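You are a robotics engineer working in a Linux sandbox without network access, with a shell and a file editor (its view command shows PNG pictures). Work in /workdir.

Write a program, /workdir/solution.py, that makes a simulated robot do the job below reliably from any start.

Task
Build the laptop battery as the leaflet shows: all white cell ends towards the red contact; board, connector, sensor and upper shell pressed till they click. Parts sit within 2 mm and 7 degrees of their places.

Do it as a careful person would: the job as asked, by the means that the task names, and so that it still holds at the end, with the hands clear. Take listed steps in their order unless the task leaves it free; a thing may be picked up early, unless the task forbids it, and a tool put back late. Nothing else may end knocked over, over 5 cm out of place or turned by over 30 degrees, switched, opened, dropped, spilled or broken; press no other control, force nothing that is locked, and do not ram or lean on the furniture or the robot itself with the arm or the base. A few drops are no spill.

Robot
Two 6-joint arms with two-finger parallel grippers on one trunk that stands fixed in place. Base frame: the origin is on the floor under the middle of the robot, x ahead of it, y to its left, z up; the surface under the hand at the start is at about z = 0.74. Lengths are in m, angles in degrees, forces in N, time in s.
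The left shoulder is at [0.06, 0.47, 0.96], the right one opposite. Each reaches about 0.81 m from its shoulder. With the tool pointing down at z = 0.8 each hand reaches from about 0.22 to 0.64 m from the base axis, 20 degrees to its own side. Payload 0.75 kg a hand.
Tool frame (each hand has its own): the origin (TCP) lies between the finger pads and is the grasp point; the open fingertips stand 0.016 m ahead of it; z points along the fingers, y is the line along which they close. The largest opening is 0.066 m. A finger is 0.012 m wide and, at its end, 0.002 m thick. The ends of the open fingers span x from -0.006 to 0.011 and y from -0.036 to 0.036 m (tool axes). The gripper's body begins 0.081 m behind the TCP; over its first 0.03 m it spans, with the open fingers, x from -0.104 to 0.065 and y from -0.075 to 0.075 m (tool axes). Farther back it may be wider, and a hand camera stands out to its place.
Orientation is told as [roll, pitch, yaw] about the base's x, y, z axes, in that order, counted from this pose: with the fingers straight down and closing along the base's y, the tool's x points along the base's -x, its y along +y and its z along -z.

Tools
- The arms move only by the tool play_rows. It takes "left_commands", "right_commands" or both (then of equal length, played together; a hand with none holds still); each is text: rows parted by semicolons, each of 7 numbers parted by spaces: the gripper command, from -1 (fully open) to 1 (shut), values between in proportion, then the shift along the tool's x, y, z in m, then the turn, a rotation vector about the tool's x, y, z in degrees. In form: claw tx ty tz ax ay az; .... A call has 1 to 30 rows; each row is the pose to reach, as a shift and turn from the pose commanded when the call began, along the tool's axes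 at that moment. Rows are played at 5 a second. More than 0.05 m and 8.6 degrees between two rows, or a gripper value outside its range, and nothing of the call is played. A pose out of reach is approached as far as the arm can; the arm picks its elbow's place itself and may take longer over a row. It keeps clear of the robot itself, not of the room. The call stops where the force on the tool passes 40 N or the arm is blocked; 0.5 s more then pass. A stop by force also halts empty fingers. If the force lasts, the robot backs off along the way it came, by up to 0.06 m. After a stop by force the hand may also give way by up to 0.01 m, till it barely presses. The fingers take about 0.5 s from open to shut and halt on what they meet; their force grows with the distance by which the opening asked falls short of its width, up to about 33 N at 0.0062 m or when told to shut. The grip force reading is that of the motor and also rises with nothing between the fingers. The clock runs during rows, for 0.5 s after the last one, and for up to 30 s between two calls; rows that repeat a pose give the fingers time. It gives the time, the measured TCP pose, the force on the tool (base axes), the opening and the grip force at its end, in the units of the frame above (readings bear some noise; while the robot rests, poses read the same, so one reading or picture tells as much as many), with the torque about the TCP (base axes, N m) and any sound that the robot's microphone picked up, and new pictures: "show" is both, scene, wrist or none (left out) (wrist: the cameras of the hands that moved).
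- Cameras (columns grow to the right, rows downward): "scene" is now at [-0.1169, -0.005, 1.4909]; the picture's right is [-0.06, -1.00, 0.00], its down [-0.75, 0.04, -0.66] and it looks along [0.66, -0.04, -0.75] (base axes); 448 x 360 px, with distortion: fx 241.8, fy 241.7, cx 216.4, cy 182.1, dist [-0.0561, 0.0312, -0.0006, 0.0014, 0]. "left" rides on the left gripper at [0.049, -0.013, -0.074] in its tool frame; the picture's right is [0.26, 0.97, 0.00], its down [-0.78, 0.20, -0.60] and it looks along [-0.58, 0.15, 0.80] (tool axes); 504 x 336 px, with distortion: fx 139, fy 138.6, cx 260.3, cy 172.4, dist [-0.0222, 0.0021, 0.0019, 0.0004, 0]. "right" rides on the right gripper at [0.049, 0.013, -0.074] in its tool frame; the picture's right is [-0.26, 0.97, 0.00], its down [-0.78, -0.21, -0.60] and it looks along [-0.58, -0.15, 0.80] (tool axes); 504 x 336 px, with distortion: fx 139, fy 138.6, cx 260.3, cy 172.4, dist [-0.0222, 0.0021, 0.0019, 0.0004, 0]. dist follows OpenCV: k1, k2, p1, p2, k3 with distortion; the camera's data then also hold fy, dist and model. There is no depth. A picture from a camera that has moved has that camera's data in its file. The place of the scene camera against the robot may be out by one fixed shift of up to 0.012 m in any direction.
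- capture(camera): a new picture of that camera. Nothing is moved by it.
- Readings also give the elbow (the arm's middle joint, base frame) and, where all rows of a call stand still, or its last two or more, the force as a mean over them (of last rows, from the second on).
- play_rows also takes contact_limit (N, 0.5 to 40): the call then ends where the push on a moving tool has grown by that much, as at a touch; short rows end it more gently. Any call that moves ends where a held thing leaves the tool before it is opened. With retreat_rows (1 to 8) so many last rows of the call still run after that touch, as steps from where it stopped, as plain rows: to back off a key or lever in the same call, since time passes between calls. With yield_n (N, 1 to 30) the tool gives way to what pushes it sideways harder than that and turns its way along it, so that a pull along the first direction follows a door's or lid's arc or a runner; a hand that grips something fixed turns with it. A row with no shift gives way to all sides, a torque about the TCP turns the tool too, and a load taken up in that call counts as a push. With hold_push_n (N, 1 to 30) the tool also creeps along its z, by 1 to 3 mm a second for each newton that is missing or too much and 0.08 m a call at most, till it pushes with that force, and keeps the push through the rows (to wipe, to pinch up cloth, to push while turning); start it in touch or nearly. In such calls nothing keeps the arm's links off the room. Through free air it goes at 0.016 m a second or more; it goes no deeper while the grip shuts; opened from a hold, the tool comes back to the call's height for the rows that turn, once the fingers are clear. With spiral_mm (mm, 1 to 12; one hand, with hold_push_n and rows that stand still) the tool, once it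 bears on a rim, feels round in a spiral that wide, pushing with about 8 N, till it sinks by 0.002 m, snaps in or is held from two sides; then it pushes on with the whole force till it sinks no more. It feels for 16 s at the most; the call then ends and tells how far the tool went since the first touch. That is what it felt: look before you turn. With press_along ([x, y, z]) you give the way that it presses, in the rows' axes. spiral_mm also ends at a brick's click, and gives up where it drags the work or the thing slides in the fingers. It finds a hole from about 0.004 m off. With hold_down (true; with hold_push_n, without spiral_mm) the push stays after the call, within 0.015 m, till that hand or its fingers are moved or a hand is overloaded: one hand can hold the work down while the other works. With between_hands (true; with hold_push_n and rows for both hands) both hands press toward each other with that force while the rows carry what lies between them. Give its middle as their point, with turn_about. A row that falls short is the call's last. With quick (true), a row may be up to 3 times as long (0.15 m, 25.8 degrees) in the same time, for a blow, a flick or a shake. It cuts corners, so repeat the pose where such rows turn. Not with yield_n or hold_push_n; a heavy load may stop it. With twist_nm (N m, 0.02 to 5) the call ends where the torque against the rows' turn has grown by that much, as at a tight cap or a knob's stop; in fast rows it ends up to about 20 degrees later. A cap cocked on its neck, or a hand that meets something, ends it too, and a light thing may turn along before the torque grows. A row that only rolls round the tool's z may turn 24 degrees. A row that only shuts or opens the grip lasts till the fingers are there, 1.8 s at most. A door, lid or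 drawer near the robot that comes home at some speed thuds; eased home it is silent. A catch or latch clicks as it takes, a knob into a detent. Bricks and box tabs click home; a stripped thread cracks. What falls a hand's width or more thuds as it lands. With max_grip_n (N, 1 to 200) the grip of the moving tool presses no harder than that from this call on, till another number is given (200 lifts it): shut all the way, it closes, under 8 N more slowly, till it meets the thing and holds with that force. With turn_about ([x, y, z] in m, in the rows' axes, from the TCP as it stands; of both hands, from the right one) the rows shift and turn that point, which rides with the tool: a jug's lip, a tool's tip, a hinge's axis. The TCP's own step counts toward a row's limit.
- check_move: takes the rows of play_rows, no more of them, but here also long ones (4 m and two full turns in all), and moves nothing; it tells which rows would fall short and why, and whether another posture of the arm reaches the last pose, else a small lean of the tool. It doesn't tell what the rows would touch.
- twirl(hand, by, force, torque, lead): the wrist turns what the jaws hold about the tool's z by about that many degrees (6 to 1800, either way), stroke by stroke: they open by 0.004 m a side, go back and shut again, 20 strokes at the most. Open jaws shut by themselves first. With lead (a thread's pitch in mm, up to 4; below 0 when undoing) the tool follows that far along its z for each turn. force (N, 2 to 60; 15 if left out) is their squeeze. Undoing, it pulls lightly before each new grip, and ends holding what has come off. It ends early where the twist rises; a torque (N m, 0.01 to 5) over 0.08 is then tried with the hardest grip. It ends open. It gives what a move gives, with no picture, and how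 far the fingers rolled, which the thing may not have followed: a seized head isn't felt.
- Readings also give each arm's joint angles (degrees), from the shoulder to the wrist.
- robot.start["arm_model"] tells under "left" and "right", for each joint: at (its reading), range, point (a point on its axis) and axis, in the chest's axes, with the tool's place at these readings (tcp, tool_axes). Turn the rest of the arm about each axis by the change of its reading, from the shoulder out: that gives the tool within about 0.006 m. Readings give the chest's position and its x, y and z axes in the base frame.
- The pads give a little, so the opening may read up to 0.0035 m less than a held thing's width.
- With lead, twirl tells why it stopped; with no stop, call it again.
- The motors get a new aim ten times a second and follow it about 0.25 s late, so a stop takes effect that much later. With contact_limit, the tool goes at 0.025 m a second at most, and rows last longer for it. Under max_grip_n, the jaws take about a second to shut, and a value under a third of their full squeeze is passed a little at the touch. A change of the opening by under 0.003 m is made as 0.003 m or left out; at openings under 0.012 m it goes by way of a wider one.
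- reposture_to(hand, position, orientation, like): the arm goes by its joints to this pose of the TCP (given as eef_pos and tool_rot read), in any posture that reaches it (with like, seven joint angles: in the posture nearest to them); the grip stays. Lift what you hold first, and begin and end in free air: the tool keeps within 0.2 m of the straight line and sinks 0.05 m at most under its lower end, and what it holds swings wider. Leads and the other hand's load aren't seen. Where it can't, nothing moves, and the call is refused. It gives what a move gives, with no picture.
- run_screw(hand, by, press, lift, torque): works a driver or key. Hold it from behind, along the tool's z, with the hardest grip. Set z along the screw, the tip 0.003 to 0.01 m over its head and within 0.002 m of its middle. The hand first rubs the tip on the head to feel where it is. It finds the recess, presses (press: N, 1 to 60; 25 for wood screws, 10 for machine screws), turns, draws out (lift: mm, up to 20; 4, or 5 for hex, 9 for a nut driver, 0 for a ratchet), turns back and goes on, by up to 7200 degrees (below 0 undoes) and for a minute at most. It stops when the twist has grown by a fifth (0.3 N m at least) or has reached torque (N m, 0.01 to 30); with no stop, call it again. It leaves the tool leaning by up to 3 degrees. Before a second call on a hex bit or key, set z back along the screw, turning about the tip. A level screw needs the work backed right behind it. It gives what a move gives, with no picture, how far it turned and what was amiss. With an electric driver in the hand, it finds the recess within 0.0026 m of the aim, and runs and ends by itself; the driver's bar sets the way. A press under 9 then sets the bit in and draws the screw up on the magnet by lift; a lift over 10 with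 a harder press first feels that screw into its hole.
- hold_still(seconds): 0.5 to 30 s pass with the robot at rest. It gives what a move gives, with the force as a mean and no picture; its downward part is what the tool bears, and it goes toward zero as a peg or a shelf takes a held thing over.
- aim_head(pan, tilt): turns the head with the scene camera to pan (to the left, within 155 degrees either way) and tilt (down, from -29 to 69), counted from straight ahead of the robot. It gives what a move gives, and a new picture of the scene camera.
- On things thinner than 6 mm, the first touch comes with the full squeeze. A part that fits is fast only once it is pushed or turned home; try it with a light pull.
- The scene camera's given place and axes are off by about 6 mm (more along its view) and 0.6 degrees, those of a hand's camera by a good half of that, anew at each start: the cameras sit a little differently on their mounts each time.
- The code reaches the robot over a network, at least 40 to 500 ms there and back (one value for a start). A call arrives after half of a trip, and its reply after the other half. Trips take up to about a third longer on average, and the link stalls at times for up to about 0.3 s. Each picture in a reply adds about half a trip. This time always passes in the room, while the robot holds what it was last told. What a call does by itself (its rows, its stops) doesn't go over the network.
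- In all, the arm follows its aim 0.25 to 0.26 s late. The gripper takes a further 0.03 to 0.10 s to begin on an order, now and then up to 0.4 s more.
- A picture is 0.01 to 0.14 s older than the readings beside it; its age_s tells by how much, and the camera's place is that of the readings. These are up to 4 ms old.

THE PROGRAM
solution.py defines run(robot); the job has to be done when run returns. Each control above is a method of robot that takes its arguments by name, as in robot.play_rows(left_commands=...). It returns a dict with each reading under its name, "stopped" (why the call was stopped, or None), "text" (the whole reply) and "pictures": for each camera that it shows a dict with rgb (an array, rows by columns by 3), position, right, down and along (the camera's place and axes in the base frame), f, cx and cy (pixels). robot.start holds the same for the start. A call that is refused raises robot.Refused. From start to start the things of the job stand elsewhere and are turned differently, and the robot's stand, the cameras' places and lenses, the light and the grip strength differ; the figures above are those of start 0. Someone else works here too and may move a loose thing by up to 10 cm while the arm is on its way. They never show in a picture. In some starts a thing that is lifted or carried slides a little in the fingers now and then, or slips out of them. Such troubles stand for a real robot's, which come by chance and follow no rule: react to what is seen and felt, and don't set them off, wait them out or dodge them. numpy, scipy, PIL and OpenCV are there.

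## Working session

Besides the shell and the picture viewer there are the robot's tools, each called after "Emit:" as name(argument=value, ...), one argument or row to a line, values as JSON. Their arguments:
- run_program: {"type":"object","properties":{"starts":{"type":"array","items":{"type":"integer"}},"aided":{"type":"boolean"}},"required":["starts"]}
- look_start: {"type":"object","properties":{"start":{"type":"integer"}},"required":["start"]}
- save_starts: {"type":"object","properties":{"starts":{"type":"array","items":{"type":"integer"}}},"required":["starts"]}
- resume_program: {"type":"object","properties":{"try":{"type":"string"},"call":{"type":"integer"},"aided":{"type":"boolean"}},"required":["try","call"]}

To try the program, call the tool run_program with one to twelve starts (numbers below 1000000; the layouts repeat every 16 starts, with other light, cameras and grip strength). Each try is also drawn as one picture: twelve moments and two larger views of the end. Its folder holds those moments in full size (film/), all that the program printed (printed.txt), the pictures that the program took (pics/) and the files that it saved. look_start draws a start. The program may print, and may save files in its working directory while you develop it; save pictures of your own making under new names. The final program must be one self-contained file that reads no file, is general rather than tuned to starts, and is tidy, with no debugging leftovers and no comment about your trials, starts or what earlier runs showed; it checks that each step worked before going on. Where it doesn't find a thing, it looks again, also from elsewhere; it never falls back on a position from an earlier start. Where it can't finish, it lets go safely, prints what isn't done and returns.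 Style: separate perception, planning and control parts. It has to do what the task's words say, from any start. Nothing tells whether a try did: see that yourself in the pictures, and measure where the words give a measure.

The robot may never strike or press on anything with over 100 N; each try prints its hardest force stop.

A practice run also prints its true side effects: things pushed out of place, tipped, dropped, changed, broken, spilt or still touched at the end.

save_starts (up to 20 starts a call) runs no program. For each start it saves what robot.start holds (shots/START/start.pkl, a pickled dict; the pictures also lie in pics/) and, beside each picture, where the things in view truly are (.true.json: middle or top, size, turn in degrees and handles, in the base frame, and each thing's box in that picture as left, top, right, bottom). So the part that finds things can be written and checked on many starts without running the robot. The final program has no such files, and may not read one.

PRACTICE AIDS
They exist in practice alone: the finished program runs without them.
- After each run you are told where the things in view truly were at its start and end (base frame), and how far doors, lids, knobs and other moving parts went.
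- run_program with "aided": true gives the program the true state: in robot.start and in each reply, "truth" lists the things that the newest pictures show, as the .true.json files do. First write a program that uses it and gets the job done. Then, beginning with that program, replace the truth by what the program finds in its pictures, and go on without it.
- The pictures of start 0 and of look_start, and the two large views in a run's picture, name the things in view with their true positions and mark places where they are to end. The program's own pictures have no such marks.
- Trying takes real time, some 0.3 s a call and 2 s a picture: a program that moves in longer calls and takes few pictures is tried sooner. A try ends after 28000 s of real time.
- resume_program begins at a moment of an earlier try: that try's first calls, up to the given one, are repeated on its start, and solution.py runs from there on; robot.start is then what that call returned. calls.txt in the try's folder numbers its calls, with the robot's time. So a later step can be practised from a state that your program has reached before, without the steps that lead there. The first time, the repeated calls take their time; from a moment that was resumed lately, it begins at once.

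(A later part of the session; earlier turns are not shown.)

```bash
cd /workdir && sed -n '/STEP 1/,$p' runs/023_start118/log.txt | grep -v "fit .* shell" | cut -c1-150 | head -120
```

```text
[210 611] === STEP 1 bridge contact cpu 94
[210 611] plan bridge contact 4.2 (right,False) (left,False) [410.0 -75.0 755.0]
[212 624]  fit 63 lying bridge contact agr 0.29 len 216 [1.2 13.2 -0.2 0.7 -0.0 0.8] share 0.06 [0.0]
[212 624]    truth lying err [69.2 39.2 -0.2] tool [-46.1 -64.8 0.3] start off 72.8 tilt 0 
[213 626]  fit 64 lying bridge contact agr 0.27 len 483 [-0.2 0.9 -1.2 1.4 -0.0 -0.6] share -0.02 [0.0]
[213 626]    truth lying err [69.0 40.1 -1.4] tool [-46.1 -65.1 0.9] start off 79.5 tilt 0 
[220 635] at the grasp right [0.2 0.9 1.1]
[221 637] gap 0.0 of 40.0
[221 637] TROUBLE the fingers have not got the bridge contact
[223 641] plan bridge contact 4.2 (right,False) (left,False) [411.0 -60.9 753.6]
[225 648]  fit 65 lying bridge contact agr 0.34 len 220 [0.6 -1.0 -1.8 -0.3 0.0 -1.2] share -0.79 [0.0]
[225 648]    truth lying err [69.6 39.0 -3.2] tool [45.7 65.4 3.0] start off 79.8 tilt 0 UNSEEN
[225 648]  fit 66 lying bridge contact agr 0.19 len 231 [2.3 -1.1 -0.8 0.1 -0.0 -0.9] share -2.83 [0.0]
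[225 648]    truth lying err [70.2 28.0 -9.2] tool [34.8 67.1 9.0] start off 74.3 tilt 0 UNSEEN
[225 648]  fit 67 lying bridge contact agr 0.17 len 270 [3.3 10.7 1.3 -0.0 -0.0 -1.3] share -2.76 [0.0]
[225 648]    truth lying err [73.4 61.7 -7.1] tool [68.7 66.9 6.9] start off 87.1 tilt 0 UNSEEN
[225 648] TROUBLE the bridge contact is not where it was seen
[227 653] plan bridge contact 4.3 (right,False) (left,False) [342.5 -120.0 753.8]
[229 660]  fit 68 lying bridge contact agr 0.37 len 212 [0.0 17.7 2.0 0.1 -0.0 -0.7] share 0.28 [0.0]
[229 660]    truth lying err [0.5 -1.3 0.8] tool [1.2 -0.7 -0.7] start off 19.0 tilt 0 
[230 662]  fit 69 lying bridge contact agr 0.38 len 484 [-0.3 0.9 -1.3 -0.3 0.0 -0.2] share 0.17 [0.0]
[230 662]    truth lying err [0.2 -0.4 -0.6] tool [0.3 -0.2 0.6] start off 1.6 tilt 0 
[233 667] at the grasp right [-0.2 -0.9 -0.1]
[234 669] gap 38.9 of 40.0
[235 670]  fit 70 held bridge contact agr 0.46 len 295 [0.0 -0.1 -0.1 -0.3 4.0 0.3] share 0.53 [0.0]
[235 670]    truth held err [-0.1 -0.1 -1.7] tool [0.2 0.1 1.7] start off 1.8 tilt 0 
[235 670] plan bridge contact 3.7 (right,False) (left,False) [342.9 -100.1 780.3]
[236 675]  fit 71 held bridge contact agr 0.35 len 291 [0.3 -0.1 0.1 -0.3 0.7 0.1] share -0.29 [0.0]
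[236 675]    truth held err [-0.1 -1.4 -1.6] tool [-0.0 -1.4 1.6] start off 2.1 tilt 3 
[242 686]  fit 72 lying bridge contact agr 0.46 len 256 [0.1 -0.2 1.1 -0.2 -0.4 0.2] share 0.20 [0.0]
[242 686]    truth lying err [-0.7 -0.9 -0.2] tool [0.6 -1.0 0.2] start off 1.7 tilt 0 
[242 686]  fit 73 lying bridge contact agr 0.18 len 311 [-9.1 2.7 0.9 -0.0 -0.1 12.3] share -0.33 [0.0]
[242 686]    truth lying err [-20.6 4.5 -7.4] tool [21.6 0.1 5.8] start off 14.4 tilt 0 UNSEEN
[242 686]  fit 74 lying bridge contact agr 0.64 len 251 [1.8 -6.0 1.2 0.1 -0.4 -1.6] share 0.58 [0.0]
[242 686]    truth lying err [-0.3 -1.0 -0.1] tool [0.1 -1.1 0.1] start off 5.6 tilt 90 
[242 686] plan bridge contact 4.2 (right,False) (left,True) [281.7 -13.0 741.9]
[243 690]  fit 75 lying bridge contact agr 0.45 len 252 [0.3 0.2 0.2 0.0 0.0 -1.7] share 0.68 [0.0]
[243 690]    truth lying err [0.0 -0.9 0.1] tool [-0.2 -0.8 -0.1] start off 1.1 tilt 90 
[244 692]  fit 76 lying bridge contact agr 0.46 len 558 [-0.0 0.1 -0.3 -0.2 -1.1 -0.3] share 0.22 [0.0]
[244 692]    truth lying err [-0.0 -0.8 -0.2] tool [-0.2 -0.8 0.2] start off 0.9 tilt 90 
[247 696] at the grasp right [-0.6 0.2 0.8]
[248 698] gap 39.2 of 40.0
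[249 700]  fit 77 held bridge contact agr 0.47 len 339 [-0.4 -0.0 0.3 -0.8 -3.9 -0.9] share -1.21 [0.0]
[249 700]    truth held err [0.1 -0.8 0.1] tool [-0.3 -0.8 -0.1] start off 0.8 tilt 90 UNSEEN
[249 700] plan bridge contact 7.2 (right,False) (right,False) (left,True) [282.1 -10.8 767.1]
[250 704]  fit 78 held bridge contact agr 0.54 len 331 [0.2 -0.0 0.0 -0.7 -3.0 -0.7] share 0.55 [0.0]
[250 704]    truth held err [0.0 -0.9 -0.3] tool [-0.8 -0.4 0.2] start off 1.3 tilt 86 
[256 714]  fit 79 lying bridge contact agr 0.57 len 278 [-0.5 -2.1 0.3 -0.1 0.5 7.4] share 0.75 [0.0]
[256 714]    truth lying err [-1.0 -0.2 1.4] tool [0.4 -1.0 -1.3] start off 2.2 tilt 85 
[256 714] plan bridge contact 4.4 (right,False) (left,True) [288.0 -18.2 745.4]
[258 723]  fit 80 lying bridge contact agr 0.42 len 255 [0.9 -1.0 -0.4 0.4 0.5 -1.0] share 0.63 [0.0]
[258 723]    truth lying err [-0.0 -1.2 1.0] tool [0.9 0.7 -1.0] start off 1.7 tilt 85 
[259 725]  fit 81 lying bridge contact agr 0.39 len 575 [-0.4 0.3 -0.6 0.4 1.5 0.0] share 0.32 [0.0]
[259 725]    truth lying err [-0.4 -0.9 0.4] tool [0.5 0.9 -0.4] start off 1.6 tilt 85 
[263 730] at the grasp right [0.3 0.2 -0.3]
[264 733] gap 0.0 of 40.0
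[264 733] TROUBLE the fingers have not got the bridge contact
[266 736] plan bridge contact 4.7 (right,False) (left,True) [288.6 -18.9 744.4]
[268 743]  fit 82 lying bridge contact agr 0.60 len 239 [16.4 1.7 -1.2 -0.3 -0.3 6.0] share 0.68 [0.0]
[268 743]    truth lying err [-1.0 -0.2 1.2] tool [0.4 -0.9 -1.2] start off 17.7 tilt 90 
[269 745]  fit 83 lying bridge contact agr 0.64 len 551 [0.4 -0.5 -1.1 -0.2 -0.4 -0.0] share 0.29 [0.0]
[269 745]    truth lying err [-0.6 -0.7 0.1] tool [-0.1 -1.0 -0.1] start off 1.6 tilt 90 
[273 751] at the grasp right [-0.2 0.3 0.9]
[274 753] gap 38.9 of 40.0
[275 755]  fit 84 held bridge contact agr 0.54 len 327 [0.7 -0.1 -0.3 -0.6 -4.8 -0.7] share -0.03 [0.0]
[275 755]    truth held err [-0.5 0.1 0.5] tool [0.4 -0.3 -0.5] start off 0.6 tilt 90 
[275 755] plan bridge contact 8.2 (right,False) (right,False) (left,True) [306.5 -14.9 767.5]
[276 758]  fit 85 held bridge contact agr 0.52 len 328 [-0.0 -0.0 0.1 -0.8 -2.5 -0.1] share 0.52 [0.0]
[276 758]    truth held err [-0.4 -0.0 0.6] tool [0.2 -0.4 -0.6] start off 0.7 tilt 85 
[282 768]  fit 86 lying bridge contact agr 0.62 len 293 [0.2 -0.5 -0.5 0.5 0.9 1.6] share 0.74 [0.0]
[282 768]    truth lying err [-0.5 -0.9 -0.2] tool [-0.6 -0.9 0.1] start off 0.9 tilt 84 
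[282 768] plan bridge contact 5.2 (right,False) (left,True) [288.5 -15.9 744.8]
[283 770]  fit 87 lying bridge contact agr 0.56 len 255 [-0.2 0.6 0.1 0.3 0.4 0.9] share 0.71 [0.0]
[283 770]    truth lying err [-0.8 -0.3 -0.1] tool [0.1 -0.8 0.1] start off 1.1 tilt 84 
[284 772]  fit 88 lying bridge contact agr 0.57 len 558 [-0.1 -0.1 0.1 0.7 1.5 -0.0] share 0.62 [0.0]
[284 772]    truth lying err [-0.8 -0.4 -0.1] tool [0.1 -0.9 0.1] start off 0.8 tilt 84 
[290 780] at the grasp right [0.4 1.4 0.9]
[291 782] gap 38.9 of 40.0
[292 784]  fit 89 held bridge contact agr 0.52 len 334 [-0.2 -0.5 -0.6 2.5 -5.9 -1.8] share 0.32 [0.0]
[292 784]    truth held err [-0.3 -0.2 -0.5] tool [-0.1 -0.3 0.5] start off 1.5 tilt 85 
[292 784] plan bridge contact inf None [286.7 -16.2 769.5]
[292 784] TROUBLE there is no room for the bridge contact
[293 787] plan bridge contact inf None [286.1 -16.4 789.1]
[293 787] TROUBLE there is no room for the bridge contact
[294 789] plan bridge contact inf None [285.6 -16.6 809.0]
[294 789] TROUBLE there is no room for the bridge contact
[295 792] plan bridge contact inf None [285.4 -17.5 827.8]
[295 792] TROUBLE there is no room for the bridge contact
[296 795] plan bridge contact inf None [284.4 -18.4 847.3]
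[296 795] TROUBLE there is no room for the bridge contact
[297 797] plan bridge contact inf None [283.8 -19.1 866.5]
[297 797] TROUBLE there is no room for the bridge contact
[298 800] plan bridge contact inf None [283.5 -19.5 885.2]
[298 800] TROUBLE there is no room for the bridge contact
[299 802] plan bridge contact inf None [283.3 -20.4 904.1]
[299 802] TROUBLE there is no room for the bridge contact
[300 805] plan bridge contact inf None [282.3 -21.1 923.3]
[300 805] TROUBLE there is no room for the bridge contact
[301 808] plan bridge contact inf None [282.1 -22.2 942.2]
[301 808] TROUBLE there is no room for the bridge contact
[302 810] plan bridge contact inf None [281.6 -22.5 960.9]
[302 810] TROUBLE there is no room for the bridge contact
[303 813] plan bridge contact inf None [281.6 -22.3 980.8]
[303 813] TROUBLE there is no room for the bridge contact
[304 815] plan bridge contact inf None [280.9 -22.7 1000.5]
[304 815] TROUBLE there is no room for the bridge contact
[305 818] plan bridge contact inf None [280.2 -24.0 1020.4]
[305 818] TROUBLE there is no room for the bridge contact
[309 827] real 1109 cpu 120
```

```bash
cd /workdir && sed -n '/STEP 0/,/STEP 1/p' runs/023_start118/log.txt | grep -v "fit .* shell" | cut -c1-150 | head -130; grep found runs/023_start118/log.txt | head -9 | cut -c1-200
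```

```text
[33 108] === STEP 0 minus contact cpu 46
[33 108] plan minus contact 2.2 (left,False) [345.0 -72.5 754.6]
[35 144]  fit 12 lying minus contact agr 0.14 len 229 [-4.0 -3.9 -1.3 0.5 -0.1 -4.8] share 0.43 [0.0]
[35 144]    truth lying err [-4.0 -4.4 -1.7] tool [-3.8 4.8 1.1] start off 0.6 tilt 0 
[36 147]  fit 13 lying minus contact agr 0.15 len 518 [-0.0 -0.2 -1.8 -0.1 -0.2 -1.1] share 0.11 [0.0]
[36 147]    truth lying err [-4.0 -4.6 -3.5] tool [-3.7 5.3 3.0] start off 6.2 tilt 0 UNSEEN
[36 147] TROUBLE the minus contact is not where it was seen
[49 188] found minus contact (0.73,345,-75,755) (0.44,402,25,749) (0.43,445,10,751) (0.2,460,12,744) (0.14,400,-80,755)
[49 188] plan minus contact 3.3 (left,False) [345.0 -75.0 755.0]
[50 201]  fit 14 lying minus contact agr 0.25 len 226 [-0.3 3.2 0.9 -0.2 0.0 -2.1] share 0.50 [0.0]
[50 201]    truth lying err [-0.3 0.2 0.9] tool [0.0 0.2 -0.9] start off 3.0 tilt 0 
[50 201]  fit 15 lying minus contact agr 0.15 len 241 [4.5 10.4 0.6 0.7 0.2 -1.4] share 0.09 [0.0]
[50 201]    truth lying err [4.5 -3.6 -6.4] tool [-2.1 -3.6 7.5] start off 15.7 tilt 0 UNSEEN
[50 201]  fit 16 lying minus contact agr 0.11 len 289 [-17.8 2.2 -1.6 0.2 -0.1 3.6] share -0.28 [0.0]
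[50 201]    truth lying err [-17.8 10.2 -8.6] tool [19.6 10.1 2.0] start off 10.6 tilt 0 UNSEEN
[51 203]  fit 17 lying minus contact agr 0.23 len 504 [0.3 0.1 -0.0 -0.4 0.1 -0.0] share 0.56 [0.0]
[51 203]    truth lying err [0.0 0.4 0.9] tool [-0.3 0.4 -0.8] start off 1.0 tilt 0 
[56 210] at the grasp left [-2.5 2.7 -6.9]
[56 210] TROUBLE the fingers do not get to the minus contact
[58 214] plan minus contact 4.1 (left,False) [345.0 -71.6 755.9]
[60 222]  fit 18 lying minus contact agr 0.14 len 239 [-0.7 -2.9 2.2 0.7 -0.1 -0.1] share 0.53 [0.0]
[60 222]    truth lying err [-0.7 -2.5 3.1] tool [-0.0 2.5 -3.2] start off 1.0 tilt 0 
[60 222]  fit 19 lying minus contact agr 0.18 len 263 [-0.2 11.7 0.9 0.2 0.0 -4.1] share 0.08 [0.0]
[60 222]    truth lying err [-0.6 1.1 -5.2] tool [-1.5 -1.1 5.0] start off 12.3 tilt 0 
[60 222]  fit 20 lying minus contact agr 0.18 len 263 [-0.9 -10.1 1.5 0.2 0.0 -3.0] share 0.09 [0.0]
[60 222]    truth lying err [-0.5 1.2 -4.7] tool [-1.4 -1.2 4.5] start off 12.9 tilt 0 
[61 224]  fit 21 lying minus contact agr 0.13 len 524 [-0.3 -0.0 0.9 0.9 -0.0 0.1] share 0.48 [0.0]
[61 224]    truth lying err [-0.9 -2.6 4.0] tool [-0.1 2.6 -4.1] start off 4.1 tilt 0 
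[68 234] at the grasp left [1.8 -3.1 3.6]
[68 234] TROUBLE the fingers do not get to the minus contact
[70 237] plan minus contact 4.2 (right,False) (left,False) [344.1 -74.6 759.0]
[70 237] pull right [340.4 -92.6 782.0] [0.0 0.0 -1.0] [2.4 63.0 -0.0]
[74 251]  fit 22 lying minus contact agr 0.20 len 220 [1.2 1.9 -2.8 -0.5 -0.1 -0.3] share 0.49 [0.0]
[74 251]    truth lying err [0.2 -0.7 1.2] tool [0.2 0.7 -1.2] start off 4.9 tilt 0 
[74 251]  fit 23 lying minus contact agr 0.10 len 246 [-0.7 8.5 -0.6 0.7 0.1 1.0] share 0.07 [0.0]
[74 251]    truth lying err [-2.0 -5.1 -3.6] tool [-2.0 5.1 3.5] start off 13.9 tilt 0 UNSEEN
[74 251]  fit 24 lying minus contact agr 0.11 len 247 [1.0 -4.5 0.3 -0.2 0.3 -10.1] share 0.22 [0.0]
[74 251]    truth lying err [0.5 3.9 -2.7] tool [0.5 -3.9 2.7] start off 9.0 tilt 0 
[78 261] pulled [2.4 -2.5 4.1]
[82 267]  fit 25 lying minus contact agr 0.59 len 233 [1.7 -12.8 -1.6 0.6 0.0 -5.3] share -0.03 [0.0]
[82 267]    truth lying err [-0.2 6.6 -3.6] tool [-0.2 -6.6 3.6] start off 19.6 tilt 112 
[82 267] plan minus contact 1.4 (left,False) [347.8 -32.4 747.7]
[85 278]  fit 26 lying minus contact agr 0.13 len 237 [0.9 1.2 -1.2 0.3 -0.1 2.4] share -0.66 [0.0]
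[85 278]    truth lying err [0.7 7.8 -4.5] tool [0.3 7.9 4.5] start off 7.4 tilt 112 UNSEEN
[85 278] TROUBLE the minus contact is not where it was seen
[106 341] found minus contact (0.69,408,-65,755) (0.52,405,-115,755) (0.5,340,-108,753) (0.32,405,45,749) (0.22,345,-48,755)
[106 341] plan minus contact 4.3 (right,False) (left,False) [407.5 -65.0 755.0]
[107 356]  fit 27 lying minus contact agr 0.23 len 215 [3.8 2.2 -1.6 0.4 0.1 -1.1] share 0.65 [0.0]
[107 356]    truth lying err [63.3 -23.8 2.4] tool [17.3 -65.4 -2.6] start off 65.1 tilt 112 
[107 356]  fit 28 lying minus contact agr 0.15 len 235 [2.3 23.3 2.6 0.0 -0.0 -2.1] share 0.18 [0.0]
[107 356]    truth lying err [60.7 -13.7 -0.4] tool [7.5 -61.7 0.3] start off 69.1 tilt 112 
[107 356]  fit 29 lying minus contact agr 0.23 len 234 [4.0 -2.2 0.2 0.2 -0.1 -1.2] share 0.28 [0.0]
[107 356]    truth lying err [64.6 -17.3 -2.8] tool [10.7 -66.1 2.6] start off 62.6 tilt 112 
[107 356]  fit 30 lying bridge contact agr 0.04 len 232 [1.2 -6.6 -0.5 0.1 -0.0 0.5] share -18.62 [0.0]
[107 356]    truth lying err [-0.8 -22.6 -0.5] tool [22.6 -1.5 0.5] start off 16.1 tilt 0 UNSEEN
[108 359]  fit 31 lying minus contact agr 0.20 len 485 [0.1 0.1 0.7 0.3 0.2 0.4] share 0.63 [0.0]
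[108 359]    truth lying err [63.4 -23.6 3.1] tool [15.3 -65.9 -3.2] start off 67.6 tilt 112 
[111 363] at the grasp right [-0.3 0.3 -0.7]
[112 365] gap 38.9 of 40.0
[113 367]  fit 32 held minus contact agr 0.41 len 328 [1.5 -0.2 -0.5 -0.9 18.3 -0.2] share -0.39 [0.0]
[113 367]    truth held err [63.5 -23.1 28.9] tool [14.8 -66.0 -28.7] start off 72.4 tilt 112 UNSEEN
[113 367] plan minus contact 4.2 (right,False) (left,False) [411.5 -63.1 779.9]
[114 372]  fit 33 held minus contact agr 0.17 len 329 [0.6 -0.1 0.4 0.9 2.1 -1.3] share -4.38 [0.0]
[114 372]    truth held err [-65.8 29.1 20.1] tool [61.4 10.2 -41.3] start off 74.4 tilt 112 UNSEEN
[120 383]  fit 34 lying minus contact agr 0.29 len 270 [2.3 1.4 3.7 0.6 1.6 -0.4] share -9.66 [0.0]
[120 383]    truth lying err [-66.0 30.5 0.4] tool [67.7 10.0 -24.7] start off 74.3 tilt 112 UNSEEN
[120 383]  fit 35 lying minus contact agr 0.28 len 291 [6.6 -7.2 1.6 -0.2 -0.6 -0.8] share -1.21 [0.0]
[120 383]    truth lying err [-72.3 24.8 -8.7] tool [74.9 2.9 -17.4] start off 85.8 tilt 112 UNSEEN
[120 383]  fit 36 lying minus contact agr 0.28 len 287 [-14.4 -1.6 1.2 -0.2 -0.7 -0.8] share -1.19 [0.0]
[120 383]    truth lying err [-72.0 24.7 -9.1] tool [74.7 2.9 -16.9] start off 64.2 tilt 112 UNSEEN
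[120 383] TROUBLE the minus contact is not where it was seen
[140 442] found minus contact (0.61,342,-48,755) (0.53,420,25,751) (0.41,460,15,744) (0.4,338,-105,753) (0.17,395,-112,755)
[140 442] plan minus contact 2.5 (left,False) [342.5 -47.5 754.5]
[142 456]  fit 37 lying minus contact agr 0.16 len 248 [5.6 -1.9 0.2 1.7 -0.3 -4.5] share 0.55 [0.0]
[142 456]    truth lying err [0.1 -9.4 3.7] tool [1.1 9.3 -3.6] start off 9.9 tilt 112 
[142 456]  fit 38 lying minus contact agr 0.37 len 241 [5.9 18.8 5.9 -0.1 0.7 -1.5] share 0.22 [0.0]
[142 456]    truth lying err [-0.8 0.3 2.4] tool [-0.8 -0.2 -2.4] start off 19.9 tilt 112 
[142 456]  fit 39 lying minus contact agr 0.37 len 241 [3.6 -3.1 5.9 -0.1 0.7 -1.5] share 0.22 [0.0]
[142 456]    truth lying err [-0.8 0.3 2.4] tool [-0.8 -0.3 -2.4] start off 6.6 tilt 112 
[143 458]  fit 40 lying minus contact agr 0.16 len 528 [-0.1 0.2 -0.3 2.9 -0.6 1.0] share 0.48 [0.0]
[143 458]    truth lying err [0.0 -9.2 3.4] tool [1.7 9.0 -3.4] start off 10.1 tilt 112 
[148 465] at the grasp left [0.5 -0.2 0.9]
[149 467] gap 0.0 of 4.0
[149 467] TROUBLE the fingers have not got the minus contact
[151 471] plan minus contact 2.7 (left,False) [348.0 -49.2 754.4]
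[153 478]  fit 41 lying minus contact agr 0.20 len 237 [0.0 4.9 0.3 -0.5 0.1 0.4] share 0.62 [0.0]
[153 478]    truth lying err [-1.9 -9.3 6.7] tool [-0.8 -9.5 -6.7] start off 15.7 tilt 90 
[153 478]  fit 42 lying minus contact agr 0.38 len 254 [5.3 12.7 -5.5 -0.2 -0.1 2.0] share 0.24 [0.0]
[153 478]    truth lying err [1.6 -12.4 -6.1] tool [-2.5 -12.0 6.6] start off 25.3 tilt 90 
[153 478]  fit 43 lying minus contact agr 0.46 len 268 [-1.1 3.0 3.1 0.1 -0.2 0.2] share 0.53 [0.0]
[153 478]    truth lying err [-1.2 -0.4 2.5] tool [0.7 -0.6 -2.7] start off 3.4 tilt 90 
[153 478] plan minus contact 3.9 (right,False) (left,True) [348.8 -35.4 750.5]
[155 488]  fit 44 lying minus contact agr 0.50 len 253 [0.3 -2.4 1.8 -0.1 0.1 0.1] share 0.48 [0.0]
[155 488]    truth lying err [-0.9 -2.8 4.3] tool [2.9 0.4 -4.3] start off 2.8 tilt 90 
[156 490]  fit 45 lying minus contact agr 0.51 len 558 [-0.1 -0.1 0.3 -0.1 0.2 0.0] share 0.45 [0.0]
[156 490]    truth lying err [-1.0 -2.9 4.6] tool [3.0 0.5 -4.6] start off 5.2 tilt 90 
[160 496] at the grasp right [-0.9 1.7 0.9]
[161 498] gap 29.4 of 40.0
[161 498] TROUBLE the fingers have not got the minus contact
[163 502] plan minus contact 3.8 (right,False) (left,True) [349.0 -37.9 752.6]
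[163 502] pull right [342.0 -62.6 769.5] [0.0 0.0 -1.0] [4.2 25.7 -0.0]
[164 508]  fit 46 lying minus contact agr 0.40 len 269 [3.2 0.4 0.5 -0.2 0.1 0.5] share 0.42 [0.0]
[164 508]    truth lying err [1.3 -2.5 5.1] tool [1.3 2.5 -5.1] start off 5.7 tilt 90 
[168 518] pulled [3.2 -1.2 4.7]
[172 524]  fit 47 lying minus contact agr 0.48 len 241 [-0.6 -14.4 5.9 0.1 0.3 0.0] share 0.56 [0.0]
[172 524]    truth lying err [0.4 0.4 -0.1] tool [0.4 -0.4 0.1] start off 16.1 tilt 90 
[172 524] plan minus contact 3.8 (right,False) (left,True) [351.4 -34.6 747.9]
[175 535]  fit 48 lying minus contact agr 0.50 len 258 [0.0 -0.2 1.1 -0.9 0.0 -0.1] share 0.84 [0.0]
[175 535]    truth lying err [0.4 0.2 1.1] tool [0.3 0.3 -1.1] start off 0.6 tilt 90 
[176 538]  fit 49 lying minus contact agr 0.51 len 573 [-0.1 -0.0 -0.4 -2.3 0.2 0.1] share 0.87 [0.0]
[176 538]    truth lying err [0.3 0.2 0.7] tool [0.2 0.2 -0.7] start off 1.2 tilt 90 
[180 543] at the grasp right [-0.1 1.4 -0.4]
[181 545] gap 38.9 of 40.0
[182 547]  fit 50 held minus contact agr 0.53 len 321 [0.9 0.1 -2.1 1.2 -7.3 0.4] share 0.87 [0.0]
[182 547]    truth held err [-0.3 -1.3 -0.4] tool [-1.4 -0.1 0.4] start off 2.9 tilt 90 
[182 547] plan minus contact 2.9 (right,False) (left,True) [352.7 -35.3 773.6]
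[183 550]  fit 51 held minus contact agr 0.51 len 329 [-0.0 -0.0 -0.3 0.5 -4.2 0.0] share 0.83 [0.0]
[183 550]    truth held err [-0.2 -0.5 -0.8] tool [-0.8 -0.4 0.5] start off 1.0 tilt 59 
[186 560]  fit 52 offered minus contact agr 0.30 len 488 [-0.7 5.2 0.6 4.1 -0.8 1.3] share 0.31 [0.0]
[186 560]    truth offered err [-0.8 -2.9 1.8] tool [-1.2 2.7 1.9] start off 2.9 tilt 59 
[187 562]  fit 53 offered minus contact agr 0.36 len 975 [-0.2 -0.2 -0.2 4.4 -0.0 0.7] share 0.47 [0.0]
[187 562]    truth offered err [-1.1 -2.7 1.6] tool [-1.4 2.6 1.5] start off 3.5 tilt 59 
[190 566] at the grasp left [-0.2 0.1 -0.4]
[191 569] gap 3.0 of 4.0
[195 578]  fit 54 held minus contact agr 0.29 len 179 [0.2 0.2 -0.2 0.1 1.4 -0.1] share 0.63 [0.0]
[195 578]    truth held err [-0.5 -2.6 1.5] tool [-0.8 2.6 1.4] start off 3.1 tilt 62 
[195 578] plan minus contact 0.6 (left,False) [405.5 -33.6 836.5]
[197 585]  fit 56 held minus contact agr 0.20 len 190 [1.5 0.0 0.1 -1.8 1.4 -0.3] share 0.27 [0.0]
[197 585]    truth held err [-0.9 0.4 -0.7] tool [0.8 0.4 0.8] start off 1.1 tilt 9 
[198 588]  fit 58 held minus contact agr 0.10 len 189 [-0.0 0.0 -0.1 0.1 0.2 0.1] share 0.28 [0.0]
[33 108] found minus contact (0.99,345,-72,755) (0.57,408,-82,755) (0.37,608,428,749) (0.36,502,95,749) (0.28,502,65,749)
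[33 108] found bridge contact (1.32,342,-120,754) (0.96,410,-75,755) (0.19,438,350,755) (0.17,428,358,755) (-0.16,430,-68,755) (-0.33,388,-62,755)
[33 108] found plus contact (0.77,405,-122,755) (0.2,435,-208,749) (-0.08,425,-132,755) (-0.1,425,-112,755) (-0.23,388,-112,755)
[33 108] found control board (1.11,326,32,743) (-0.37,364,-6,743) (-0.8,337,-15,743) (-0.8,407,-329,743) (-0.96,294,66,743)
[33 108] found connector (1.59,560,245,743) (-0.26,440,-450,743) (-0.48,512,570,743) (-0.86,495,90,743) (-1,495,38,747)
[33 108] found heat sensor (1.15,492,-188,743) (0.27,445,-260,743) (-0.05,360,5,743) (-0.09,288,52,743) (-0.09,310,40,743)
[33 108] found battery cell (1.55,428,332,755) (1.4,373,122,749) (1.3,295,116,749) (1.08,477,255,749) (1,304,344,751) (0.95,610,337,749) (-0.38,445,239,749) (-0.4,500,271,750) (-0.71,416,342,755) (-0.
[33 108] found upper battery shell (1.59,538,102,748) (0.01,617,77,748) (-0.22,538,166,748) (-0.32,622,233,748) (-0.63,624,179,748)
[49 188] found minus contact (0.73,345,-75,755) (0.44,402,25,749) (0.43,445,10,751) (0.2,460,12,744) (0.14,400,-80,755)
```

```bash
cd /workdir && sed -n '1,/^class Entry/p' src/f_plan.py; sed -n '/def by_hand_over/,/def sights/p' src/f_plan.py
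```

```text
# ======================================================================================
# Planning: grasps, room for the hand, and ways through the air
# ======================================================================================

FINGER_POINTS = np.array([(x, y, z) for z in (16, 13, 10, 6, 1, -6, -16, -32, -55)
                          for x in np.linspace(max(-2.1 - 0.37 * (16 - z), -25.6), 7.8 + 0.22 * (16 - z), 3)
                          for y in (0.1 + 0.102 * (16 - z), 1.5 + 0.44 * (16 - max(z, -38)))])
BODY = Shape().box((-104, 68), (-75, 75), (-125, -79), BLACK).box((-45, 45), (-45, 45), (-240, -111), BLACK)
BODY_CORNERS = np.array([(x, y, -79) for x in np.linspace(-104, 68, 8) for y in np.linspace(-75, 75, 7)]
                        + [(x, y, -125) for x in (-104, -18, 68) for y in (-75, 0, 75)]
                        + [(x, y, z) for x in (-45, 45) for y in (-45, 45) for z in (-170, -240)])
BODY_POINTS = np.array([*itertools.product((-34, -3, 28), np.linspace(-76, 76, 7), [-77]),
                        *itertools.product((-34, 28), (-76, -38, 38, 76), [-108]),
                        *itertools.product((42, 64), (-25, 0, 25), [-66]), (64, -25, -92), (64, 25, -92),
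                        *itertools.product((-62, -85), (-24, 0, 24), [-82]),
                        *itertools.product([-118], (-24, 0, 24), (-98, -135)),
                        *itertools.product((-42, 42), (-42, 0, 42), (-170, -240))])


def finger_cloud(openings):
    """The points of both fingers, for each opening."""
    one = FINGER_POINTS + np.multiply.outer(np.asarray(openings, float) / 2, Y)[..., None, :]
    return np.concatenate([one, one * [1, -1, 1]], -2)


def hand_cloud(opening):
    return np.r_[finger_cloud(opening), BODY_POINTS]


def clearance(points, solids):
    """The least distance of each set of points from (shape, pose) solids, up to 30 mm."""
    flat = points.reshape(-1, 3)
    least = np.full(len(flat), 30.0)
    for shape, T in solids:
        corners = apply(T, np.concatenate(shape.corners))
        near = np.flatnonzero(flat[:, 2] < corners[:, 2].max() + 30)
        near = near[((flat[near] > corners.min(0) - 30) & (flat[near] < corners.max(0) + 30)).all(1)]
        if len(near):
            least[near] = np.minimum(least[near], shape.clearance(apply(inv(T), flat[near])))
    return least.reshape(points.shape[:-1]).min(-1)


def pointing(tip, yaw=0.0, lean=0.0, towards=0.0):
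    """The tool pose with the fingertips at a place, pointing down and, by lean, towards a heading."""
    return shift(tip) @ turn(Z, towards) @ turn(Y, -lean) @ turn(Z, yaw - towards) @ DOWN @ inv(TIP)


def drawn_back(tool, way):
    return tool @ shift(0, 0, -way)


def spread_for(width):
    """The opening with which fingers come to a part of that width."""
    return np.minimum(np.where(width < 10, width + 12, width + 9.5), OPEN)


def loosened(kind, width):
    """The opening with which fingers leave a part."""
    return np.minimum(width + (4 if kind is CELL else 9), OPEN)


def hands_apart(tool, width, tools, widths):
    """How much room a hand leaves each of some others on one part, while either is open."""
    room = np.full(len(tools), np.inf)
    for opening, openings in (width, spread_for(widths)), (spread_for(width), widths):
        theirs, mine = inv(tool) @ tools, inv(tools) @ tool
        bodies = np.minimum(BODY.clearance(apply(theirs, BODY_CORNERS)), BODY.clearance(apply(mine, BODY_CORNERS)))
        room = np.minimum(room, bodies.min(1) / 3 - 3)
        for points, gap in ((apply(theirs, finger_cloud(openings)), opening),
                            (apply(mine, finger_cloud(opening)), openings[:, None])):
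            room = np.minimum(room, BODY.clearance(points).min(1) - 6)
            points[..., 1] = np.abs(points[..., 1]) - gap / 2
            room = np.minimum(room, FINGERS[1].clearance(points).min(1))
    return room


class Grasp(collections.namedtuple("Grasp", "arm tool width in_air", defaults=[False])):
    """An arm's hold on a part: the tool's pose in the part's frame, the width in the fingers,
    and whether the part is taken from the other hand or from the table."""


class Grasps:
    """All ways to hold a kind of part, with a cost for being off the middle or aslant."""

    def __init__(self, kind):
        half, found = kind.half, []
        for close, entry, side in itertools.product(range(3), range(3), (-1, 1)):
            if close == entry or half[close] > 29 or (kind in (CELL, LID) and (close, entry, side) != (0, 2, 1)):
                continue
            along = 3 - close - entry
            last = half[along] - 5
            offsets = np.linspace(-last, last, 2 * int(last / 12) + 3)
            if kind is BOARD and close == 0:
                offsets = CHIPS if entry == 2 else ()
            across, normal = np.eye(3)[close], side * np.eye(3)[entry]
            for lean, offset, flip in itertools.product(range(-40, 41, 10), offsets, (-1, 1)):
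                corner = 5 * abs(np.sin(np.radians(lean)))
                depth = min({CELL: 12.0, LID: 9.0}.get(kind, 7.0), 2 * half[entry] - corner)
                ahead = apply(turn(across, lean), -normal)
                tip = normal * (half[entry] - depth) + offset * np.eye(3)[along]
                axes = np.c_[np.cross(flip * across, ahead), flip * across, ahead]
                cost = (lean / (35 if half[entry] > 4 else 25)) ** 2 + 2 * (offset / (half[along] + 15)) ** 2
                found.append((pose(axes, tip) @ inv(TIP), 2 * half[close], cost))
        self.tools, self.widths, self.costs = map(np.array, zip(*found))
        self.spun = kind.alike[:, None] @ self.tools
        self.sides = kind.alike if kind is CELL else [UPRIGHT, FACE_UP, FACE_DOWN, *(turn(X, a) for a in (90, 180, 270))]

    def side_for(self, tool):
        """How a part comes to lie when it is set down by a hand that holds it so."""
        return min(self.sides, key=lambda side: (side @ tool)[2, 2])

    def passing(self, tool, width):
        """For each grasp: the cost of taking the part over with it from a hand that holds it so,
        and the tool pose for that."""
        spun = self.spun[::1 + len(self.spun) // 20]
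        apart = np.degrees(np.arccos((spun[..., :3, 2] @ tool[:3, 2]).clip(-1, 1)))
        able = (apart > 65) & (apart < 135) & (np.linalg.norm((spun @ TIP - tool @ TIP)[..., :3, 3], axis=-1) > 5)
        room = np.zeros(able.shape)
        room[able] = hands_apart(tool, width, spun[able], np.broadcast_to(self.widths, able.shape)[able])
        room /= np.where(np.abs(spun[..., :3, 1] @ tool[:3, 1]) > 0.8, 4, 1)
        cost = np.where(room > 1, 2 / room.clip(1, 6) + ((apart - 95) / 50) ** 2, np.inf)
        return cost.min(0), spun[cost.argmin(0), np.arange(len(self.tools))]

    def cost_like(self, tool):
        return self.costs[np.linalg.norm((self.spun - tool)[..., :3, :] / (1, 1, 1, 30), axis=(2, 3)).min(0).argmin()]

    @functools.lru_cache(maxsize=None)
    def passing_from(self, index):
        return self.passing(self.tools[index], self.widths[index])


GRASPS = {kind: Grasps(kind) for kind in KINDS}


class Entry:
    def by_hand_over(self, part, ends, best, fee, start, grasp, spin, passing):
        """The best plan so far, or a better one in which the other hand takes over from that grasp."""
        grasps, giver, taker = GRASPS[part.kind], grasp.arm, grasp.arm.other
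        if start + min(ends[taker].min(), fee + ends[giver].min()) >= best[0]:
            return best
        onward, tools = passing()
        options = [(start + (onward + ends[taker])[k], k, None) for k in self.cheapest(onward + ends[taker])[:3]]
        for last in self.cheapest(ends[giver]) if part.kind not in (CELL, LID) else ():
            rest = start + fee + ends[giver][last]
            if rest < best[0]:
                via = onward + grasps.costs + grasps.passing_from(last)[0]
                options += [(rest + via[k], k, last) for k in self.cheapest(via)[:2]]
        for cost, k, last in sorted(options, key=lambda option: option[0]):
            series = [grasp, Grasp(taker, spin @ tools[k], grasps.widths[k], True)]
            series += [] if last is None else [Grasp(giver, spin @ grasps.tools[last], grasps.widths[last], True)]
            if cost < best[0] and all(self.meeting(*pair) is not None for pair in zip(series, series[1:])):
                return cost, series
        return best

    def by_stopover(self, part, ends, best, fee, start, grasp):
        """The best plan so far, or a better one in which the part is set down from that grasp."""
        grasps, options = GRASPS[part.kind], []
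        above = np.where((part.kind is CELL) | ((grasps.side_for(grasp.tool) @ grasps.tools)[:, 2, 2] < -0.7), 0, np.inf)
        for arm in self.arms:
            options += [(ends[arm][k], [Grasp(arm, grasps.tools[k], grasps.widths[k])])
                        for k in self.cheapest(ends[arm] + above)[:2]]
            for last in self.cheapest(np.where(above, ends[arm], np.inf))[:4] if start + fee + 1 < best[0] else ():
                via = fee + ends[arm][last] + grasps.costs + grasps.passing_from(last)[0] + above
                options += [(via[k], [Grasp(arm.other, grasps.tools[k], grasps.widths[k]),
                                      Grasp(arm, grasps.tools[last], grasps.widths[last], True)])
                            for k in self.cheapest(via)[:1]]
        for cost, series in sorted(options, key=lambda option: option[0]):
            if start + cost + 1 < best[0] and (len(series) == 1 or self.meeting(*series) is not None):
                cost += start + self.stopover(part, grasp, series[0])[0]
                best = min(best, (cost, [grasp, *series]), key=lambda plan: plan[0])
        return best

    def cheapest(self, costs):
        order = np.argsort(costs)[:self.FEW]
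        return order[np.isfinite(costs[order])].tolist()

    def trial_poses(self):
        chance, poses = np.random.default_rng(0), np.tile(np.eye(4), (20000, 1, 1))
        poses[:, :3, :3] = Rotation.random(len(poses), chance).as_matrix()
        poses[:, :3, 3] = chance.uniform((330, -50, 830), (420, 50, 980), (len(poses), 3))
        return poses

    def meeting(self, giving, taking):
        """A pose in the air for a part, at which both hands can hold it; or None."""
        poses = self.trial_poses
        for grasp in giving, taking:
            ahead = poses[:, :3, :3] @ grasp.tool[:3, 2]
            poses = poses[(ahead[:, 2] < -0.2) & (ahead[:, 1] * grasp.arm.sign < -0.3)]
        cost = 0.008 * poses[:, 2, 3]
        for grasp in giving, taking:
            tools, calibration = poses @ grasp.tool, grasp.arm.calibration
            margin = np.minimum(calibration.margin(tools), calibration.margin(drawn_back(tools, 60)))
            body = apply(tools, BODY_CORNERS[[0, 6, 49, 55, 56, 58, 62, 64]]).min(1)
            able = (margin > 6) & (body[:, 2] > TABLE_Z + 50) & (body[:, 0] > 180)
            cost += np.where(able, 10 / margin.clip(1) + (1 + tools[:, 2, 2]) ** 2 + np.abs(tools[:, 0, 2] - 0.2), np.inf)
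        return poses[cost.argmin()] if np.isfinite(cost).any() else None

    def room_for(self, part, poses):
        """How much bare table there is round a part at each of some poses."""
        points = apply(poses, part.kind.cloud)
        return np.minimum(self.bench.clutter.at(self.bench.clutter.room, points).min(1),
                          clearance(points, self.bench.solids(part)))

    def stopover(self, part, giving, taking=None):
        """The cost and the pose of a place on the table where a hand can set a part down, and
        where it can be taken again with a given grasp."""
        kind, chance, side = part.kind, np.random.default_rng(0), GRASPS[part.kind].side_for(giving.tool)
        poses = np.tile(np.eye(4), (8000, 1, 1))
        poses[:, :3, :3] = Chain.spin(2, chance.uniform(-180, 180, len(poses)))
        poses[:, :2, 3] = chance.uniform((270, -300), (640, 300), (len(poses), 2))
        poses[:, 2, 3] = TABLE_Z + kind.height(side)
        holds = [giving._replace(tool=side @ giving.tool)]
        holds += [taking if kind is CELL else taking._replace(tool=side @ taking.tool)] if taking else []
        for arm, tool, *_ in holds:
            poses = poses[arm.calibration.margin(poses @ tool) > 4]
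        room = self.room_for(part, poses @ side) if len(poses) else np.zeros(0)
        poses, room = poses[room > 8][:300], room[room > 8][:300]
        cost = 12 / room + sum(self.stand_cost(arm, poses @ tool, spread_for(width), part) for arm, tool, width, _ in holds)
        return (cost.min(), poses[cost.argmin()] @ side) if np.isfinite(cost).any() else (np.inf, None)

    def touch(self, part, points, yaws=range(0, 360, 30)):
        """The cost, the arm and the tool pose for bringing shut fingers to the first of some points on a part,
        and on to the others."""
        tools = np.array([pointing(points[0], yaw, lean, towards) for yaw in yaws
                          for lean, towards in [(0, 0), *itertools.product(range(8, 49, 8), range(-90, 91, 15))]])
        costs = np.array([np.mean([self.stand_cost(arm, shift(point - points[0]) @ tools, 0.0, part, 0.5)
                                   for point in points], 0) for arm in self.arms])
        arm, k = np.unravel_index(costs.argmin(), costs.shape)
        return costs.min(), self.arms[arm], tools[k]

    def pull(self, part):
        """A way to shift a part with the fingertips to where it is easier to grip, or at least nearer: the arm,
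        the tool pose behind the part, the shift and where the part will then lie; or None."""
        def remoteness(T):
            return min(np.linalg.norm(T[:3, 3] - arm.chain.shoulder) for arm in self.arms)

        T, clutter, best = part.lying, self.bench.clutter, (np.inf, None)
        for side in (shift(T[:3, 3]) @ turn(Z, heading(T[:3, 1]) + 90 * quarter) for quarter in range(4)):
            half = np.abs(apply(inv(side) @ T, np.concatenate(part.kind.shape.corners))).max(0)
            spread, options = 0.64 * (half[0] ** 2 + half[1] ** 2), []
            for lever, length in itertools.product(np.linspace(8 - half[1], half[1] - 8, 5) if half[1] > 40 else [0.0],
                                                   (18, 32, 55, 80)):
                share = length / (lever ** 2 + spread)
                moved = about(side, [-share * spread, 0, 0, 0, 0, np.degrees(share * lever)]) @ T
                moved[2, 3] = clutter.at(clutter.ground, moved[:3, 3]) + part.kind.height(T)
                moved = Part(part.kind, moved)
                pick = min(self.pick_costs(arm, moved, part).min() for arm in self.arms)
                cost = (min(pick, 15 + (remoteness(moved.lying) - remoteness(T)) / 20) + length / 60 + 2 * (half[0] > 2 * half[1])
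                        + 0.3 * max(10 - self.room_for(part, moved.lying[None])[0], 0))
                options += [(cost, lever, length, moved.lying, gap) for gap in (16, 12, 8)]
            for cost, lever, length, lying, gap in sorted(options, key=lambda option: option[0]):
                if cost - gap / 4 + 0.5 < best[0]:
                    tip = apply(side, (half[0] + gap - 7 * (part.kind is CELL), lever, max(half[2] - 2, 3 - half[2])))
                    touch, arm, tool = self.touch(part, [tip, tip - (length + gap / 2) * side[:3, 0]])
                    if cost + touch - gap / 4 < best[0]:
                        best = cost + touch - gap / 4, (arm, tool, -(length + gap / 2) * side[:3, 0], lying)
        return best[1]

    def sights(self, arm, seed):
```

```bash
cd /workdir && wc -l src/*.py && ls runs | tail -15 && cat src/j_job.py
```

```text
   177 src/a_geom.py
   178 src/b_models.py
   275 src/c_fit.py
   274 src/d_detect.py
   312 src/d_find.py
   144 src/e_kin.py
   470 src/f_plan.py
   150 src/g_arm.py
   266 src/h_handle.py
   269 src/i_fit.py
   138 src/j_job.py
  2653 total
022_start137
022_start138
022_start139
023_start118
023_start119
023_start120
023_start124
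023_start125
023_start126
023_start127
023_start128
023_start129
023_start132
023_start146
023_start155
# ======================================================================================
# The job
# ======================================================================================

class Job:
    """Takes the steps of the leaflet in their order, each till its part is seen in place."""

    MOVES, SEARCHES, DEAR = 24, 4, 12.0

    def __init__(self, robot):
        self.rig = Rig(robot)
        self.bench, self.planner, self.hands = self.rig.bench, self.rig.planner, Fitter(self.rig)
        self.steps = [(kind, place) for kind in KINDS for place in kind.places]

    def done(self, place):
        return any(part.place is place for part in self.bench.parts)

    def loose(self, kind):
        return [part for part in self.bench.parts if part.kind is kind and part.place is None]

    def fill(self, kind, place):
        searches = pulls = 0
        self.rig.ear.clicked = False
        for _ in range(self.MOVES):
            trace_move(self)  #dev
            try:
                parts = self.loose(kind)
                held = [part for part in parts if part.holder]
                started = [part for part in parts if not part.holder and self.hands.is_started(part, place)]
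                if not parts:
                    searches += 1
                    if searches > self.SEARCHES:
                        return
                    self.rig.search(kind, searches > 1)
                elif started:
                    self.hands.press_home(started[0], place)
                else:
                    near = [part for part in parts if np.abs(self.bench.offset(part, place)).max() < 40]
                    plans = [(*self.planner.holds(part, place), part) for part in held or near or parts]
                    cost, series, part = min(plans, key=lambda plan: plan[0])
                    note("plan", kind.name, "%.1f" % cost, series and [(g.arm.side, g.in_air) for g in series], part.pose[:3, 3])  #dev
                    awkward = (cost > self.DEAR or part.tries > 3) and kind is not CELL and not self.bench.in_shell(part)
                    if not held and (series is None or awkward and pulls < 3):
                        pulls += 1
                        self.hands.pull_nearer(part)
                    else:
                        self.advance(part, place, series)
            except Trouble as trouble:
                note("TROUBLE", trouble)  #dev
                self.recover()
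            if self.done(place):
                return

    def advance(self, part, place, series):
        if not part.holder:
            self.hands.pick(part, series[0])
        elif series is None:
            self.hands.set_down(part)
        elif len(series) == 1:
            self.hands.put_in(part, place)
        elif series[1].in_air:
            self.hands.hand_over(part, *series[:2])
        else:
            self.hands.set_down(part, series[1])

    def recover(self):
        """After trouble: notice what has been dropped, and get the hands clear of things, empty ones first."""
        for part in [part for part in self.bench.parts if part.holder and part.dropped]:
            self.bench.lose(part)
        holders = [part.holder for part in self.bench.parts]
        for arm in sorted(self.rig.arms, key=lambda arm: arm in holders):
            try:
                if arm in holders:
                    arm.move(shift(0, 0, 20) @ arm.tool, 5, free=False)
                elif distance(arm.tool, self.rig.parked(arm))[0] > 40:
                    arm.grip(min(arm.gap + 8, OPEN) if arm.gap > SHUT and arm.opening == 0 else arm.opening)
                    arm.move(drawn_back(arm.tool, 40), 8, free=False)
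            except Trouble:
                pass

    def mend(self):
        """If a catch has been heard to let go, press again on the parts that have one, the nearest first."""
        ear, parts = self.rig.ear, [part for part in self.bench.parts if part.kind.catch and part.place is not None]
        spots = [(part, along) for part in parts for along in ((0, -30, 30) if part.kind is BOARD else (0,))]
        spots.sort(key=lambda spot: np.linalg.norm(apply(spot[0].lying, spot[1] * Y) - ear.popped_at))
        for part, along in spots:
            if ear.caught < len(parts):
                note("MEND", part.kind.name, along)  #dev
                ear.clicked = False
                try:
                    self.hands.press_on(part, along)
                except Trouble:
                    self.recover()
                self.bench.seat_part(part, part.place)
        ear.caught = len(parts)

    def work(self):
        """Before the upper shell hides them, it is seen that all the parts are still in their places."""
        self.rig.get_ready()
        for _ in range(3):
            self.take_steps(self.steps[:-1])
            if self.bench.count_seated(self.rig.look_at_shell()):
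                return self.take_steps(self.steps[-1:])
        raise Trouble("the parts do not stay in their places")

    def take_steps(self, steps):
        for kind, place in steps:
            if not self.done(place):
                trace_step(self, kind, place)  #dev
                self.fill(kind, place)
                if not self.done(place):
                    raise Trouble("the %s could not be fitted" % kind.name)
                self.mend()

    def clear_away(self):
        """Set down what is still held, and take the hands away."""
        for _ in range(3):
            try:
                for part in [part for part in self.bench.parts if part.holder]:
                    self.hands.set_down(part)
                for arm in self.rig.arms:
                    self.rig.park(arm)
                return
            except Trouble:
                self.recover()


def run(robot):
    job = Job(robot)
    trace_start(job)  #dev
    try:
        job.work()
    except Trouble as trouble:
        print("Stopped: %s." % trouble)
    job.clear_away()
    left = [kind.name for kind, place in job.steps if not job.done(place)]
    print("Not done: %s." % ", ".join(left) if left else "The battery is built.")
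    trace_end()  #dev
```

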